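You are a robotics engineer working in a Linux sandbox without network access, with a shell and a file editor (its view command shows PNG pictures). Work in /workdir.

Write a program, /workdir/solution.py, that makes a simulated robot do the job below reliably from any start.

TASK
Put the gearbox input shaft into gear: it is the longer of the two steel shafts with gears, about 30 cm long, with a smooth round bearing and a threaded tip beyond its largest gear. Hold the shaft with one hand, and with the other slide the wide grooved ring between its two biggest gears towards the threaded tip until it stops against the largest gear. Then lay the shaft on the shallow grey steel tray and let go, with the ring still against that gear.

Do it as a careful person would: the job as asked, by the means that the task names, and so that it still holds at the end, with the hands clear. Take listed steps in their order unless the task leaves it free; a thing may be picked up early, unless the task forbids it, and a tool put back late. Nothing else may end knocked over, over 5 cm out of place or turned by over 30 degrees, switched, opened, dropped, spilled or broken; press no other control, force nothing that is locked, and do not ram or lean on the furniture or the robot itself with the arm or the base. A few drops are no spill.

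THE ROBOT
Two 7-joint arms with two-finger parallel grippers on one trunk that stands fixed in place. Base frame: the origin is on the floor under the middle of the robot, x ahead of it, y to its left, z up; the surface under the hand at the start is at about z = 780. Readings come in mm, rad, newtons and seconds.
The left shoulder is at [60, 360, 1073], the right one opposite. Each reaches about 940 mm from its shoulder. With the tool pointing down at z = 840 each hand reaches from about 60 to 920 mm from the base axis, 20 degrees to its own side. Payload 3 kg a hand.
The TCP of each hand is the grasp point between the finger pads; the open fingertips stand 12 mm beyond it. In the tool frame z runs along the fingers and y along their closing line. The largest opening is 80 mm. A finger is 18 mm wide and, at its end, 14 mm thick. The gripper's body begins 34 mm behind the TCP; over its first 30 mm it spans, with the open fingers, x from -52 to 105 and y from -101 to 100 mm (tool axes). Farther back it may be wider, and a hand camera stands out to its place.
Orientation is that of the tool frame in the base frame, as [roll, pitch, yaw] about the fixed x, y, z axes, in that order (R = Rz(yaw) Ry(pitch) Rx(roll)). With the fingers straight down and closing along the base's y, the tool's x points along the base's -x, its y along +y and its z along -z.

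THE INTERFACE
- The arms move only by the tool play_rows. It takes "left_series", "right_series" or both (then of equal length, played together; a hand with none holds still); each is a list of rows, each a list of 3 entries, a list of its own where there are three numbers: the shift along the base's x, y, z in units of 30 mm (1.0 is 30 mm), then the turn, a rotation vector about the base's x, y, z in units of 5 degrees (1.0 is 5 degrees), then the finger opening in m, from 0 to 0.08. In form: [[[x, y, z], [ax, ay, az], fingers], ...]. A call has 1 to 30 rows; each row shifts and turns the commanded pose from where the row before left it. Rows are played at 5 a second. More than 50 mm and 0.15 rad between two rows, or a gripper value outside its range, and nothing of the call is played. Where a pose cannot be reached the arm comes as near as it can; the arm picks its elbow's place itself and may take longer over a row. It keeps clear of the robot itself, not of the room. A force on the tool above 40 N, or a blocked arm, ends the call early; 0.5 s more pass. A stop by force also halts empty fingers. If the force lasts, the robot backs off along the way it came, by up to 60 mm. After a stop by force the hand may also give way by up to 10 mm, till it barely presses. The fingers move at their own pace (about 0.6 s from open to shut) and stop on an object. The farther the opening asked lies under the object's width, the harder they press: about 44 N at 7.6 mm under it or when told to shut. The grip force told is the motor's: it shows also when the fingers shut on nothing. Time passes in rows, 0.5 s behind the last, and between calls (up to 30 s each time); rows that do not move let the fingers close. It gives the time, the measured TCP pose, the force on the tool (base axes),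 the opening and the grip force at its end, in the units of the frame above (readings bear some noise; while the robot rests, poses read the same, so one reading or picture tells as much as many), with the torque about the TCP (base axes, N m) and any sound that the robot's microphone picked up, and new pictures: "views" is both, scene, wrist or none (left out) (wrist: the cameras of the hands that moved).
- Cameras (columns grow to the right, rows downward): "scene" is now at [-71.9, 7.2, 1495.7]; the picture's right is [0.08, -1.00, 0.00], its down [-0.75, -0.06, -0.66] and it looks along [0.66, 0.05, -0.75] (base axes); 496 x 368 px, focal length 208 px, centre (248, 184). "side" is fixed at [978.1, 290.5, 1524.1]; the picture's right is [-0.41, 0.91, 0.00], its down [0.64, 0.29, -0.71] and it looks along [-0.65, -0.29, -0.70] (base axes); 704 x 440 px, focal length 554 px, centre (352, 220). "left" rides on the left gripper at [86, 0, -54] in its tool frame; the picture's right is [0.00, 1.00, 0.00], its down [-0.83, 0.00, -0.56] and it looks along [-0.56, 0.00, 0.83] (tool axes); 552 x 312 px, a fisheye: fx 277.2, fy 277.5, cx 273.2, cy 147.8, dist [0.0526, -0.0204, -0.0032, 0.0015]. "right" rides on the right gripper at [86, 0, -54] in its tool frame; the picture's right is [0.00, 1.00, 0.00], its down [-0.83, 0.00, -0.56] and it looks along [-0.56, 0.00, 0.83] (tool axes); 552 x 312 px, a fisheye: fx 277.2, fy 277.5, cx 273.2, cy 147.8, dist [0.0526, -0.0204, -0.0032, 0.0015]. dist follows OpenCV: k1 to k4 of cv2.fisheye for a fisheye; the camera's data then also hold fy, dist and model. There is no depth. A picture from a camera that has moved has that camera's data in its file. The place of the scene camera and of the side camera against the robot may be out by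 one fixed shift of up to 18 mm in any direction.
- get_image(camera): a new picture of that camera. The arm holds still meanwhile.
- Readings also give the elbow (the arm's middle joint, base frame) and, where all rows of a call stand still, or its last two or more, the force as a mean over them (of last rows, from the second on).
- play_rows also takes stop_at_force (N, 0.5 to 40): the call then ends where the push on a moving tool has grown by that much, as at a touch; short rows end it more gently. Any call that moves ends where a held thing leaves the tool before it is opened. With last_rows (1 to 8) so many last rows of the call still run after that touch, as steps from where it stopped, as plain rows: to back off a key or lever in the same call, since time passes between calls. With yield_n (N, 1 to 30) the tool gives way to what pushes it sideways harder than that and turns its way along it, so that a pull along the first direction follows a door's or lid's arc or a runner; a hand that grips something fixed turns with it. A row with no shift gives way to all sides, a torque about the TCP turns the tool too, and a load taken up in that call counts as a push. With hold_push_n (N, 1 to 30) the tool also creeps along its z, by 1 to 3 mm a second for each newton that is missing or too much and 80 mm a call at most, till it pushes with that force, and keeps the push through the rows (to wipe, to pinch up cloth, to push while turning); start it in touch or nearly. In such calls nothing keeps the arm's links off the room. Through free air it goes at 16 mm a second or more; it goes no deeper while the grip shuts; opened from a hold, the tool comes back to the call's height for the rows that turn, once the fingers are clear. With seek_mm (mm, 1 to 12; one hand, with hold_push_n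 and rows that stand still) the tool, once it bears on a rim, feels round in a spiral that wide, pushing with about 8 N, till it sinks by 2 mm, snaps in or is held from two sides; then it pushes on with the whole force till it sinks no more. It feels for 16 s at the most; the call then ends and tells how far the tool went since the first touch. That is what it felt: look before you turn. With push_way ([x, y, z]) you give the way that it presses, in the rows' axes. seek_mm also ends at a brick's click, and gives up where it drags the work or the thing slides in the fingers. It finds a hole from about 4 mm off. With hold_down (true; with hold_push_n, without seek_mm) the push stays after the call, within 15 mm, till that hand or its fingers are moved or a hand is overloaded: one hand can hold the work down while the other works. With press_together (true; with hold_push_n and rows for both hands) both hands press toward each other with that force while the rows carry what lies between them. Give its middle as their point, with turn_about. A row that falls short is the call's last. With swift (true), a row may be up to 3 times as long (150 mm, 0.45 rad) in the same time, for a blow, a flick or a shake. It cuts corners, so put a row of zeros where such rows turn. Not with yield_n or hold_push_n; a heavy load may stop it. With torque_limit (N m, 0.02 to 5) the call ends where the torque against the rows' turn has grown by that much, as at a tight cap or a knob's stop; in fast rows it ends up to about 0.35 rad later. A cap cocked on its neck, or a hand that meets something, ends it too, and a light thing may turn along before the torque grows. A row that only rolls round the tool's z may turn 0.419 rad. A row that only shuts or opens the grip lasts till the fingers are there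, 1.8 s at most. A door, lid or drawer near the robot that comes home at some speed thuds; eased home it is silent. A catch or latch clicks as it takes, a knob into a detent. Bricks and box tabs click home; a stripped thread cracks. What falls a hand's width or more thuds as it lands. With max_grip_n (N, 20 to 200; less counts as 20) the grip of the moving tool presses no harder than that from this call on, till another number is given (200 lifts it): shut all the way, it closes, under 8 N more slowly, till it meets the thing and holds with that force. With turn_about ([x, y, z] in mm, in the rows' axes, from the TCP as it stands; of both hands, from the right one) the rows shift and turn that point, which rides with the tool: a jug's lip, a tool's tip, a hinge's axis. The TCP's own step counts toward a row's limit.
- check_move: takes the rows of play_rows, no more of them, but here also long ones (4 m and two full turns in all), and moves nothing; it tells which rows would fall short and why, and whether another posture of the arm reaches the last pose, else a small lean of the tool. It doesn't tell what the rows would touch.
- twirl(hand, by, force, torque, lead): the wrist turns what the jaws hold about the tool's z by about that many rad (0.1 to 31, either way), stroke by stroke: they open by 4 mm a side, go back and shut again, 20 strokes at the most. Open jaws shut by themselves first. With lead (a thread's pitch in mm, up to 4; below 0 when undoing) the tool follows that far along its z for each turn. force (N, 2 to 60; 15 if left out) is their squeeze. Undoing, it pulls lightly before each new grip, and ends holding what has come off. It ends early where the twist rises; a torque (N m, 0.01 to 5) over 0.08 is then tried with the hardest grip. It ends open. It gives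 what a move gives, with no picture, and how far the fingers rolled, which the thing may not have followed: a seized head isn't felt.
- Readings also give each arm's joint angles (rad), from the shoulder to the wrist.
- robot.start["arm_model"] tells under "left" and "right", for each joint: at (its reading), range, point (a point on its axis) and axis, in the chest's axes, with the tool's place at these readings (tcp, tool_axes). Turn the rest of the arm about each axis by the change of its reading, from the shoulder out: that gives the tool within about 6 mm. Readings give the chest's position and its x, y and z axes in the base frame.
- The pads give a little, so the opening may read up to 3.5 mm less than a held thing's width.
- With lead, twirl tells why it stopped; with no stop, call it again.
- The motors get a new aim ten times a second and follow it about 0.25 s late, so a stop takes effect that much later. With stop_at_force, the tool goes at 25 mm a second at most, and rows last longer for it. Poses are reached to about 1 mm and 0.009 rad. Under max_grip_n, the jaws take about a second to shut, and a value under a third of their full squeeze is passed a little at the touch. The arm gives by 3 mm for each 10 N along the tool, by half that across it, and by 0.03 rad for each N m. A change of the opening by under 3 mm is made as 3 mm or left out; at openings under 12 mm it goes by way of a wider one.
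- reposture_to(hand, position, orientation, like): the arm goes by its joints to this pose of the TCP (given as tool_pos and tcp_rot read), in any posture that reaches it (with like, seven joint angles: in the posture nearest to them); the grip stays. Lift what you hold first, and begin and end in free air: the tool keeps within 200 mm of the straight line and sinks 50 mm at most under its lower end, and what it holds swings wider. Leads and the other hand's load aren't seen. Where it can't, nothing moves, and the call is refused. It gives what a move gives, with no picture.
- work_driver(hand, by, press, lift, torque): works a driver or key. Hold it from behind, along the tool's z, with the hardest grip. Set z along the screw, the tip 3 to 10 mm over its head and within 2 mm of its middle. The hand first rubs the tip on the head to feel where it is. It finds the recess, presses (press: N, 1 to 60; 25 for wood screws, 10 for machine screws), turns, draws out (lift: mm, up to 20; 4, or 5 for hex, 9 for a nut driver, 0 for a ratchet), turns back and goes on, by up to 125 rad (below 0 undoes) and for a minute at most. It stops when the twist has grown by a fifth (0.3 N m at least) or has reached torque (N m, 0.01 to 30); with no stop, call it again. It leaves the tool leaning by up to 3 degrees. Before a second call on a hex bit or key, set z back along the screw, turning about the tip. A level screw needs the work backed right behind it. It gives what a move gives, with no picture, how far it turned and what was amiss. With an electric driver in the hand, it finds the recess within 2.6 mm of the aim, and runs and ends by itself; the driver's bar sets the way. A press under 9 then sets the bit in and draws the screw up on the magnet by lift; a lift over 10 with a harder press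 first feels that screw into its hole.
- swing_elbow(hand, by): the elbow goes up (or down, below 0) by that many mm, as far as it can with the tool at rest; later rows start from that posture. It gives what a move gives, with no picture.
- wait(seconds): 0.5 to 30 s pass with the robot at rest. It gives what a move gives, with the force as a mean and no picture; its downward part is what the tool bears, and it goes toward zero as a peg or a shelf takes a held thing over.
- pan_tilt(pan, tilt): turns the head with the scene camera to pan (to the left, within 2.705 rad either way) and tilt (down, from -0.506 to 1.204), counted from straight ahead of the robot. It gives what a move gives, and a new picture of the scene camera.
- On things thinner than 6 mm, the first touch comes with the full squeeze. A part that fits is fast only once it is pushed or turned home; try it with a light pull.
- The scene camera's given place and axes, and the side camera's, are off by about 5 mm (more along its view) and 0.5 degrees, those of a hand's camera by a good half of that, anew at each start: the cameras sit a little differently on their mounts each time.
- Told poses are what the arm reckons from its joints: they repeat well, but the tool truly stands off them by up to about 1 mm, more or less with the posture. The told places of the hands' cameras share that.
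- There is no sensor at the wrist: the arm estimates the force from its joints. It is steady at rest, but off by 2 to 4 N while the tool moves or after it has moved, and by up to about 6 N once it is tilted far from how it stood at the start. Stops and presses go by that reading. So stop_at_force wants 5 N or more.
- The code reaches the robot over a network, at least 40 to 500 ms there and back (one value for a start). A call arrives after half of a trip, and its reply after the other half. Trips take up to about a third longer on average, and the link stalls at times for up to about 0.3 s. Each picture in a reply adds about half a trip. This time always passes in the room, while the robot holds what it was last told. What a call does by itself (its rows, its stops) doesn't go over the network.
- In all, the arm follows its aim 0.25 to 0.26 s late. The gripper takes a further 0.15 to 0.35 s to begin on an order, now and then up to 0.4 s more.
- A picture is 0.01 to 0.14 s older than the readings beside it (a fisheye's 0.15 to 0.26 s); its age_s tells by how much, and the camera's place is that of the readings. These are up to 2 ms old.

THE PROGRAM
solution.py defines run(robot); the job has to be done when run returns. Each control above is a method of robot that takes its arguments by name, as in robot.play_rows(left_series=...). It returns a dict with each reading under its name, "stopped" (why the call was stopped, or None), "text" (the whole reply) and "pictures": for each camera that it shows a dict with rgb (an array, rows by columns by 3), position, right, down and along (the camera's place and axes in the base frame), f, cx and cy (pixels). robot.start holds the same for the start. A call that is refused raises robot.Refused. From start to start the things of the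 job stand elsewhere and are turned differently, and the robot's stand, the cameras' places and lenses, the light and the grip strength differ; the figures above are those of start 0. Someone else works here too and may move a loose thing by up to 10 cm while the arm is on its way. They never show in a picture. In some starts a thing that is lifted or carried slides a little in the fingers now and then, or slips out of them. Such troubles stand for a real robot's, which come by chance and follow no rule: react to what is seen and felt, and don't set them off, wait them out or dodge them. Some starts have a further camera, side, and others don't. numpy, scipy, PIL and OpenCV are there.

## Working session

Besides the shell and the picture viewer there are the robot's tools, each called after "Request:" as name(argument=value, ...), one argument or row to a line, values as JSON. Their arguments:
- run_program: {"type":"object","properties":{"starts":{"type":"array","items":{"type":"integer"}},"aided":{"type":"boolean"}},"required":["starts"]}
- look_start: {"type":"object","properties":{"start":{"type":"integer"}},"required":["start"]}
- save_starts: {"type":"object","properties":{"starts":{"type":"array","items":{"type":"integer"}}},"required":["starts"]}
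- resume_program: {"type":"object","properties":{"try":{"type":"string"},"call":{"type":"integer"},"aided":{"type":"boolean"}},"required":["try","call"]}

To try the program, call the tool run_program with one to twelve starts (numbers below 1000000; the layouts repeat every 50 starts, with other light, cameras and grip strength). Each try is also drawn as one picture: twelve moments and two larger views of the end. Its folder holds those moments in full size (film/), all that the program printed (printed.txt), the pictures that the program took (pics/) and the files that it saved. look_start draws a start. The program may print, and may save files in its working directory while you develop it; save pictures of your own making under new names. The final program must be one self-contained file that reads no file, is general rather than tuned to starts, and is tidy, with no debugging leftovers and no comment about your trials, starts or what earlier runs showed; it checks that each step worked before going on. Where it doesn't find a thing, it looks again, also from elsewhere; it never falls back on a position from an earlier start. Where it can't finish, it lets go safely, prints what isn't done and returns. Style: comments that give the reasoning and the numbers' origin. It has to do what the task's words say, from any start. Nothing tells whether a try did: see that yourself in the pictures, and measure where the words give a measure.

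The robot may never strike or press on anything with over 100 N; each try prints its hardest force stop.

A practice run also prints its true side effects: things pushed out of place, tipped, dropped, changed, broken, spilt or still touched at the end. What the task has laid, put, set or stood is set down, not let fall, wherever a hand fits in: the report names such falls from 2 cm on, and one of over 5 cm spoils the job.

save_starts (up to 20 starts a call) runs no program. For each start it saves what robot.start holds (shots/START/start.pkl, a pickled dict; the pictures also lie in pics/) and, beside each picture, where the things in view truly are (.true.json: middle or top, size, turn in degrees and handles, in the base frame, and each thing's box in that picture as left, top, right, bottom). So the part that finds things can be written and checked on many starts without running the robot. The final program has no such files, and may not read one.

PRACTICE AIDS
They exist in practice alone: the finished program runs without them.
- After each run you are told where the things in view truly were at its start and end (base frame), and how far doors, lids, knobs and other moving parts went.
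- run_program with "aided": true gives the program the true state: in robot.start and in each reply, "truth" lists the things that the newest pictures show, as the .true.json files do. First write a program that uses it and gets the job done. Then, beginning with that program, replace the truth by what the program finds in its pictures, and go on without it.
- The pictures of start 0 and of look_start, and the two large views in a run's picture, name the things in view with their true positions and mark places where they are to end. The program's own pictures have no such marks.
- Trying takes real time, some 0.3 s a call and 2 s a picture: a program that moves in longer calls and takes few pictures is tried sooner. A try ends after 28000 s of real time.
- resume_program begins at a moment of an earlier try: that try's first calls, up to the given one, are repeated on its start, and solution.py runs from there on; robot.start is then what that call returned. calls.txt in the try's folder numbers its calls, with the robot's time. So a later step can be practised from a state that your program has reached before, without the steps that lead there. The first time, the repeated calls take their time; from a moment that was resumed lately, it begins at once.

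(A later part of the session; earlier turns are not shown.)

```bash
cd /workdir/dev; cat p_job.py; echo ------; cat data.py; ls; ls ../runs | tail -30
```

```text
# ---------------------------------------------------------------------------------------------
# The job
# ---------------------------------------------------------------------------------------------
# Where the jaws take the shaft, and the widths that they then read (the pads give by up to 3.5 mm).
TIP_GRIP, TIP_WIDTH = 79.0, (20, 30)        # journal and spline, just clear of the collar
TAIL_GRIP, TAIL_WIDTH = -174.0, (14, 23)    # clutch spline
FORK_START, GEAR_WIDTH = -30.0, (52, 69)    # third gear, 11 mm short of the ring
FORK_OPENING = 71.0       # passes the third gear (66 mm) and catches the ring (79 mm)
FORK_ABOVE = 9.0          # the palm meets the ring when the TCP is 6 mm above the axis
# (lean, roll) of the holding and of the pushing hand. The hands work only 90 mm apart, so they lean
# away from each other; a roll brings each nearer to its own shoulder.
SHIFT_POSTURES = [((30, 0), (10, 0)), ((30, 15), (10, 10)), ((35, 25), (0, 15)), ((20, 25), (20, 0))]
# The same for the two carrying hands. The lean at the tip keeps the hand's body off the large gears.
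CARRY_POSTURES = [((18, 0), (0, 0)), ((18, 15), (0, 0)), ((25, 25), (-10, 0))]
# Ways to lay the shaft, best first: (its angle to the tray's long sides, how far the ring lies beyond
# the tray's middle). They bring the rim under thin parts of the shaft, but not under the left fingers.
LAYS = [(0, 8), (12, 8), (-12, 8), (90, 12), (37, 0), (-37, 0)]
# Heights of the axis in the air. They are kept small, since a slipping shaft falls that far.
LOW_CARRY = BENCH + RING_RADIUS + 12
HIGH_CARRY = TRAY_RIM + RING_RADIUS + 10
FREE_HEIGHT = BENCH + 170     # a TCP this high passes over the shaft and the tools near it

# Places of the left hand for looking over the bench; the right hand takes their mirror images.
SURVEYS = [(510.0, 250.0, 1150.0), (620.0, 200.0, 1100.0), (510.0, 500.0, 1150.0), (400.0, 230.0, 1200.0)]
ROUNDS = 14


class Job:
    def __init__(self, robot):
        self.arms = Arms(robot)
        self.shaft = None         # where they were last seen; only used to aim the next look
        self.tray = None
        self.in_gear = False
        self.laid = False

    # ----- looking

    def survey(self, wanted):
        """Looks over the bench from one place after the other till the wanted thing shows."""
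        self.arms.park()
        for x, y, z in SURVEYS:
            pictures = [self.arms.picture(hand) for hand in HANDS
                        if self.arms.swing(hand, (np.array([x, SIDE[hand] * y, z]), hand_turn(0, 20)))]
            found = wanted(pictures)
            if found:
                return found
        return None

    def look_at(self, target, yaw, distance):
        """A picture from the nearer hand, with its long side along that yaw."""
        self.arms.park()
        for hand in (LEFT, RIGHT) if target[1] > 40 else (RIGHT, LEFT):
            easy = heading(target - SHOULDER[hand]) + SIDE[hand] * WRIST_MIDDLE
            for hand_yaw in sorted((yaw - 90, yaw + 90), key=lambda angle: abs(wrap(angle - easy))):
                if self.arms.swing(hand, camera_pose(target, distance, hand_turn(hand_yaw, 20))):
                    return self.arms.picture(hand)
        raise Setback("no hand reaches a place to look from")

    def find_shaft(self):
        """The shaft and the travel of its ring, from a close picture that has it in the middle."""
        for _ in range(4):
            aim = self.shaft or self.survey(search_shaft)
            if aim is None:
                break
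            picture = self.look_at(aim.at(-20), aim.yaw, 225)
            self.shaft = search_shaft([picture])
            if self.shaft and self.shaft.distance(aim) < 35:
                return self.shaft, ring_travel(picture, self.shaft)
        self.shaft = None
        raise Setback("the shaft was not found")

    def find_tray(self):
        self.tray = self.survey(search_tray)
        if self.tray is None:
            raise Setback("the tray was not found")
        return self.tray

    def hover(self, shaft, postures, goals_for):
        """Brings both hands over their grasps, in the first posture that gets them through the work.

        It looks once more from there, for the shaft may have been moved, and returns the grasps.
        """
        arms = self.arms
        arms.park()
        for posture in postures:
            goals = goals_for(shaft, posture)
            over = {hand: shifted(pose, UP * 85) for hand, pose in goals[0].items()}
            # The hands turn while they are still apart, and then come together.
            if (all(arms.swing(hand, shifted(over[hand], UP * 65 + OUTWARD[hand] * 90)) for hand in HANDS)
                    and arms.can_reach(over, *goals)):
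                break
        else:
            raise Setback("the two hands do not reach the shaft")
        arms.move(over)
        self.shaft = refit_shaft([arms.picture(hand) for hand in HANDS], shaft)
        if self.shaft is None:
            raise Setback("the shaft is no longer where it was seen")
        grasps = goals_for(self.shaft, posture)[0]
        arms.move({hand: shifted(pose, UP * 60) for hand, pose in grasps.items()})
        return grasps

    def grip(self, widths):
        self.arms.set_fingers({hand: 0 for hand in widths})
        for hand, (least, most) in widths.items():
            if not least <= self.arms.width(hand) <= most:
                raise Setback(f"the {hand} hand closed to {self.arms.width(hand):.0f} mm, not on its place")

    # ----- sliding the ring

    def shift_ring(self, shaft):
        arms = self.arms

        def goals(shaft, posture):
            # The fork ends at -16; the rest of the way to 0 is room for the give of both arms.
            return [{LEFT: grasp_pose(shaft, TIP_GRIP, 0, *posture[0], camera_to_tip=True),
                     RIGHT: grasp_pose(shaft, fork_at, FORK_ABOVE, *posture[1], camera_to_tip=False)}
                    for fork_at in (FORK_START, 0)]

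        grasps = self.hover(shaft, SHIFT_POSTURES, goals)
        arms.approach({LEFT: grasps[LEFT]})
        self.grip({LEFT: TIP_WIDTH})
        # Raising this end takes the ring off the bench; the arm gives by half of it under the load.
        arms.shift({LEFT: UP * 6})

        # Closing once on the gear centres the fork and proves that it is on the right part.
        arms.approach({RIGHT: shifted(grasps[RIGHT], UP * 2)})
        self.grip({RIGHT: GEAR_WIDTH})
        arms.set_fingers({RIGHT: FORK_OPENING})
        self.push_ring(self.shaft.axis)
        self.let_go()

    def push_ring(self, axis):
        """The detent gives at about 14 N, with a click; beyond it the ring stands against the gear."""
        arms = self.arms
        idle = arms.force(RIGHT)
        pushed, clicked, force = 0.0, False, 0.0
        while pushed < 42 and force < (18 if clicked else 30) and arms.holds(LEFT):
            ran = arms.shift({RIGHT: axis * 3}, step=1.5, rest=3)
            pushed += 3
            clicked |= "click" in arms.reading["text"]
            force = (idle - arms.force(RIGHT)) @ axis
            if not ran:
                break
        # The two arms in a row give about 0.45 mm for each newton.
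        arms.shift({RIGHT: -axis * (4 + 0.45 * max(force, 0))})
        if force < 12 and not clicked:
            raise Setback("the fingers did not bear on the ring")

    # ----- carrying

    def held_shaft(self):
        """The shaft as the two hands hold it, taken as level."""
        tip, tail = self.arms.position(LEFT), self.arms.position(RIGHT)
        yaw = heading(tip - tail)
        return Shaft(tip - direction(yaw) * TIP_GRIP, yaw, 0.0)

    def carry_path(self, stations, tray):
        """Both hands as one body through stations (centre, yaw, added lean of the tail hand).

        The shaft stays low till it nears the tray. Each grip is a hinge, so the hands may keep their
        own lean while the shaft comes level.
        """
        here = self.held_shaft()
        poses = {hand: self.arms.pose(hand) for hand in HANDS}
        states = [np.r_[here.centre[:2], 0.0, 0.0]]
        for centre, yaw, lean in stations:
            begin = states[-1]
            change = np.r_[centre[:2], begin[2] + wrap(yaw - here.yaw - begin[2]), lean] - begin
            count = int(np.ceil(max(np.linalg.norm(change[:2]) / 12, np.abs(change[2:]).max() / 2.5, 1)))
            states += [begin + change * (row + 1) / count for row in range(count)]

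        def nears_tray(state):
            shaft = Shaft(np.r_[state[:2], 0], here.yaw + state[2], 0.0)
            return max(tray.margin(shaft.at(along)) for along in range(-190, 120, 30)) > -90

        path, heights, high = [], {hand: poses[hand][0][2] for hand in HANDS}, False
        for state in states:
            high |= nears_tray(state)
            height = HIGH_CARRY if high else LOW_CARRY
            turn = turned("z", state[2])
            while True:
                entry = {}
                for hand, (position, rotation) in poses.items():
                    heights[hand] += np.clip(height - heights[hand], -4, 4)
                    place = state[:2] + (turn @ (position - here.centre))[:2]
                    lean = turned("y", -state[3] if hand == RIGHT else 0)
                    entry[hand] = np.r_[place, heights[hand]], turn @ rotation @ lean
                path.append(entry)
                if all(abs(height - z) < 0.1 for z in heights.values()):
                    break
        return path

    def plan_carry(self, tray):
        """A path to over the tray that both arms can follow, down to the tray's floor."""
        here = self.held_shaft()
        # The right arm reaches farthest when its end of the shaft points at its shoulder.
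        easiest = heading(tray.centre - SHOULDER[RIGHT])
        for across, ahead in LAYS:
            yaw = easiest + wrap(tray.yaw + across - easiest, 180)
            # With the tip turned less than to the left the hands sweep over the tools behind the tray;
            # turned past straight ahead the arms cross.
            if not -5 <= yaw <= 105:
                continue
            goal = tray.centre + direction(yaw) * ahead
            stations = []
            if wrap(here.yaw - 90) > 25:
                # Turn first, and get away from the bench's edge.
                inward = np.array([90, np.clip(0.3 * (goal[1] - here.centre[1]), 0, 110), 0])
                stations.append((here.centre + inward, 90, 0))
            lean_now = np.degrees(np.arcsin(self.arms.pose(RIGHT)[1][:, 2] @ here.axis))
            for lean in (15, 27):
                path = self.carry_path(stations + [(goal, yaw, lean - lean_now)], tray)
                down = {hand: shifted(pose, -UP * 40) for hand, pose in path[-1].items()}
                if self.arms.can_follow(path + [down]):
                    return path
        raise Setback("the two hands do not reach the tray")

    def check_hold(self, widths):
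        for hand in HANDS:
            if self.arms.width(hand) < widths[hand] - 4:
                raise Setback(f"the shaft slipped from the {hand} hand")

    def carry_to_tray(self, shaft, tray):
        arms = self.arms

        def goals(shaft, posture):
            return [{LEFT: grasp_pose(shaft, TIP_GRIP, 0, *posture[0], camera_to_tip=True),
                     RIGHT: grasp_pose(shaft, TAIL_GRIP, 0, *posture[1], camera_to_tip=False)}]

        grasps = self.hover(shaft, CARRY_POSTURES, goals)
        arms.set_fingers({LEFT: 66, RIGHT: 60})
        arms.approach(grasps)
        self.grip({LEFT: TIP_WIDTH, RIGHT: TAIL_WIDTH})
        widths = {hand: arms.width(hand) for hand in HANDS}

        self.laid = False
        for _ in range(4):
            path = self.plan_carry(tray)
            ran = arms.follow(path)
            self.shaft = self.held_shaft()
            self.check_hold(widths)
            if not ran:
                raise Setback("the carry was stopped")
            arms.check_arrival(path[-1], 12)
            seen = refit_tray([arms.picture(hand) for hand in HANDS], tray)
            if seen is None or tray_distance(seen, tray) < 12:
                break
            self.tray = tray = seen
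        arms.shift({hand: -UP * (arms.position(hand)[2] - TRAY_FLOOR - RING_RADIUS - 4) for hand in HANDS},
                   step=4, stop_at_force=12)
        self.check_hold(widths)
        self.let_go()
        self.laid = True

    # ----- letting go

    def set_down(self):
        """Lowers each holding hand in small steps till it bears nothing any more."""
        arms = self.arms
        for _ in range(30):
            # Under the height at which its end rests on the bench, no hand can be bearing anything.
            loaded = [hand for hand in HANDS if arms.holds(hand) and arms.force(hand)[2] < 0.5
                      and arms.position(hand)[2] > BENCH + 16]
            if not loaded:
                return
            arms.shift({hand: -UP * 2 for hand in loaded}, rest=3)

    def let_go(self):
        arms = self.arms
        self.set_down()
        # No wider than needed, so that the fingers stay clear of the tray's rim.
        arms.set_fingers({hand: float(np.clip(arms.width(hand) + 20, 50, WIDE_OPEN)) for hand in HANDS})
        low = [hand for hand in HANDS if arms.position(hand)[2] < FREE_HEIGHT - 10]
        if low:
            arms.shift({hand: UP * 60 for hand in low}, step=8, rest=0)
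        arms.opening.update({hand: WIDE_OPEN for hand in HANDS})
        arms.shift({hand: UP * max(FREE_HEIGHT - arms.position(hand)[2], 0) for hand in HANDS}, step=25, rest=4)

    # ----- the rounds

    def round(self):
        """Looks, and does the next step; tells whether the job is seen to be done."""
        shaft, travel = self.find_shaft()
        self.in_gear = travel > 0.7 * RING_TRAVEL
        if not self.in_gear:
            self.shift_ring(shaft)
            return False
        tray = self.find_tray()
        if self.laid and min(tray.margin(shaft.centre), tray.margin(shaft.at(SHAFT_MIDDLE))) > 20:
            return True
        self.carry_to_tray(shaft, tray)
        return False


def run(robot):
    job = Job(robot)
    for _ in range(ROUNDS):
        try:
            if job.round():
                print("Done: the shaft lies on the tray with the ring against the largest gear.")
                return
        except (Setback, robot.Refused) as setback:
            print(f"Starting over: {setback}.")
            job.let_go()
    print("Not done: " + ("laying the shaft on the tray." if job.in_gear else
                          "sliding the ring against the largest gear, and laying the shaft on the tray."))
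------
import pickle,glob,numpy as np,os,sys
exec(open('/workdir/dev/p_head.py').read())
def truth_of(TR):
    t=TR['synchro sleeve']; ax=unit(np.array(t['axis'],float))
    if 'input shaft' in TR and 0: pass
    sh=Shaft(np.array(t['centre'])-ax*t['now'],heading(ax),np.degrees(np.arcsin(ax[2])))
    q=TR.get('steel parts tray'); tr=Tray(np.r_[q['centre'][:2],TRAY_RIM],q['yaw']) if q else None
    return sh,t['now'],tr
def cases(pattern='runs/0[12][0-9]_start*',minrun=15):
    out=[]
    for d in sorted(glob.glob('/workdir/'+pattern)):
        if int(os.path.basename(d)[:3])<minrun or not os.path.exists(d+'/log.pkl'): continue
        L=pickle.load(open(d+'/log.pkl','rb')); TR={}; last=None
        for tag,r in L:
            t=r.get('truth') or []
            for a in (t['things'] if isinstance(t,dict) else t): TR[a['name']]=a
            if 'synchro sleeve' not in TR: 
                last=dict(run=os.path.basename(d),tag=tag,pics=list(r['pictures'].values()),cams=list(r['pictures'])); out.append(last); continue
            cams=list(r['pictures']); pics=list(r['pictures'].values())
            if last and last['tag']==tag and 'look_at' not in tag and last['cams']==['left'] and cams==['right']:
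                last['pics']+=pics; last['cams']+=cams
            else:
                last=dict(run=os.path.basename(d),tag=tag,pics=pics,cams=cams); out.append(last)
            last['shaft'],last['travel'],last['tray']=truth_of(TR)
    return [c for c in out if 'shaft' in c]
aid.py
aid_truth.py
data.py
e1.py
e10.py
e11.py
e12.py
e2.py
e3.py
e4.py
e5.py
e6.py
e7.py
e8.py
e9.py
geo.py
lib0.py
lib1.py
mk.sh
p_head.py
p_job.py
p_motion.py
p_vision.py
sheet.py
tags.py
v1.py
v10.py
v11.py
v12.py
v2.py
v3.py
v4.py
v5.py
v6.py
v7.py
v8.py
v9.py
vv.py
010_start9
011_start3
012_start3
013_start5
014_start5
015_start3
015_start9
016_start1
016_start11
016_start12
016_start20
016_start24
016_start30
016_start31
016_start32
016_start38
016_start6
017_start31
018_start20
018_start30
018_start31
019_start0
020_start52
020_start54
020_start55
020_start57
020_start58
020_start60
020_start63
020_start64
```

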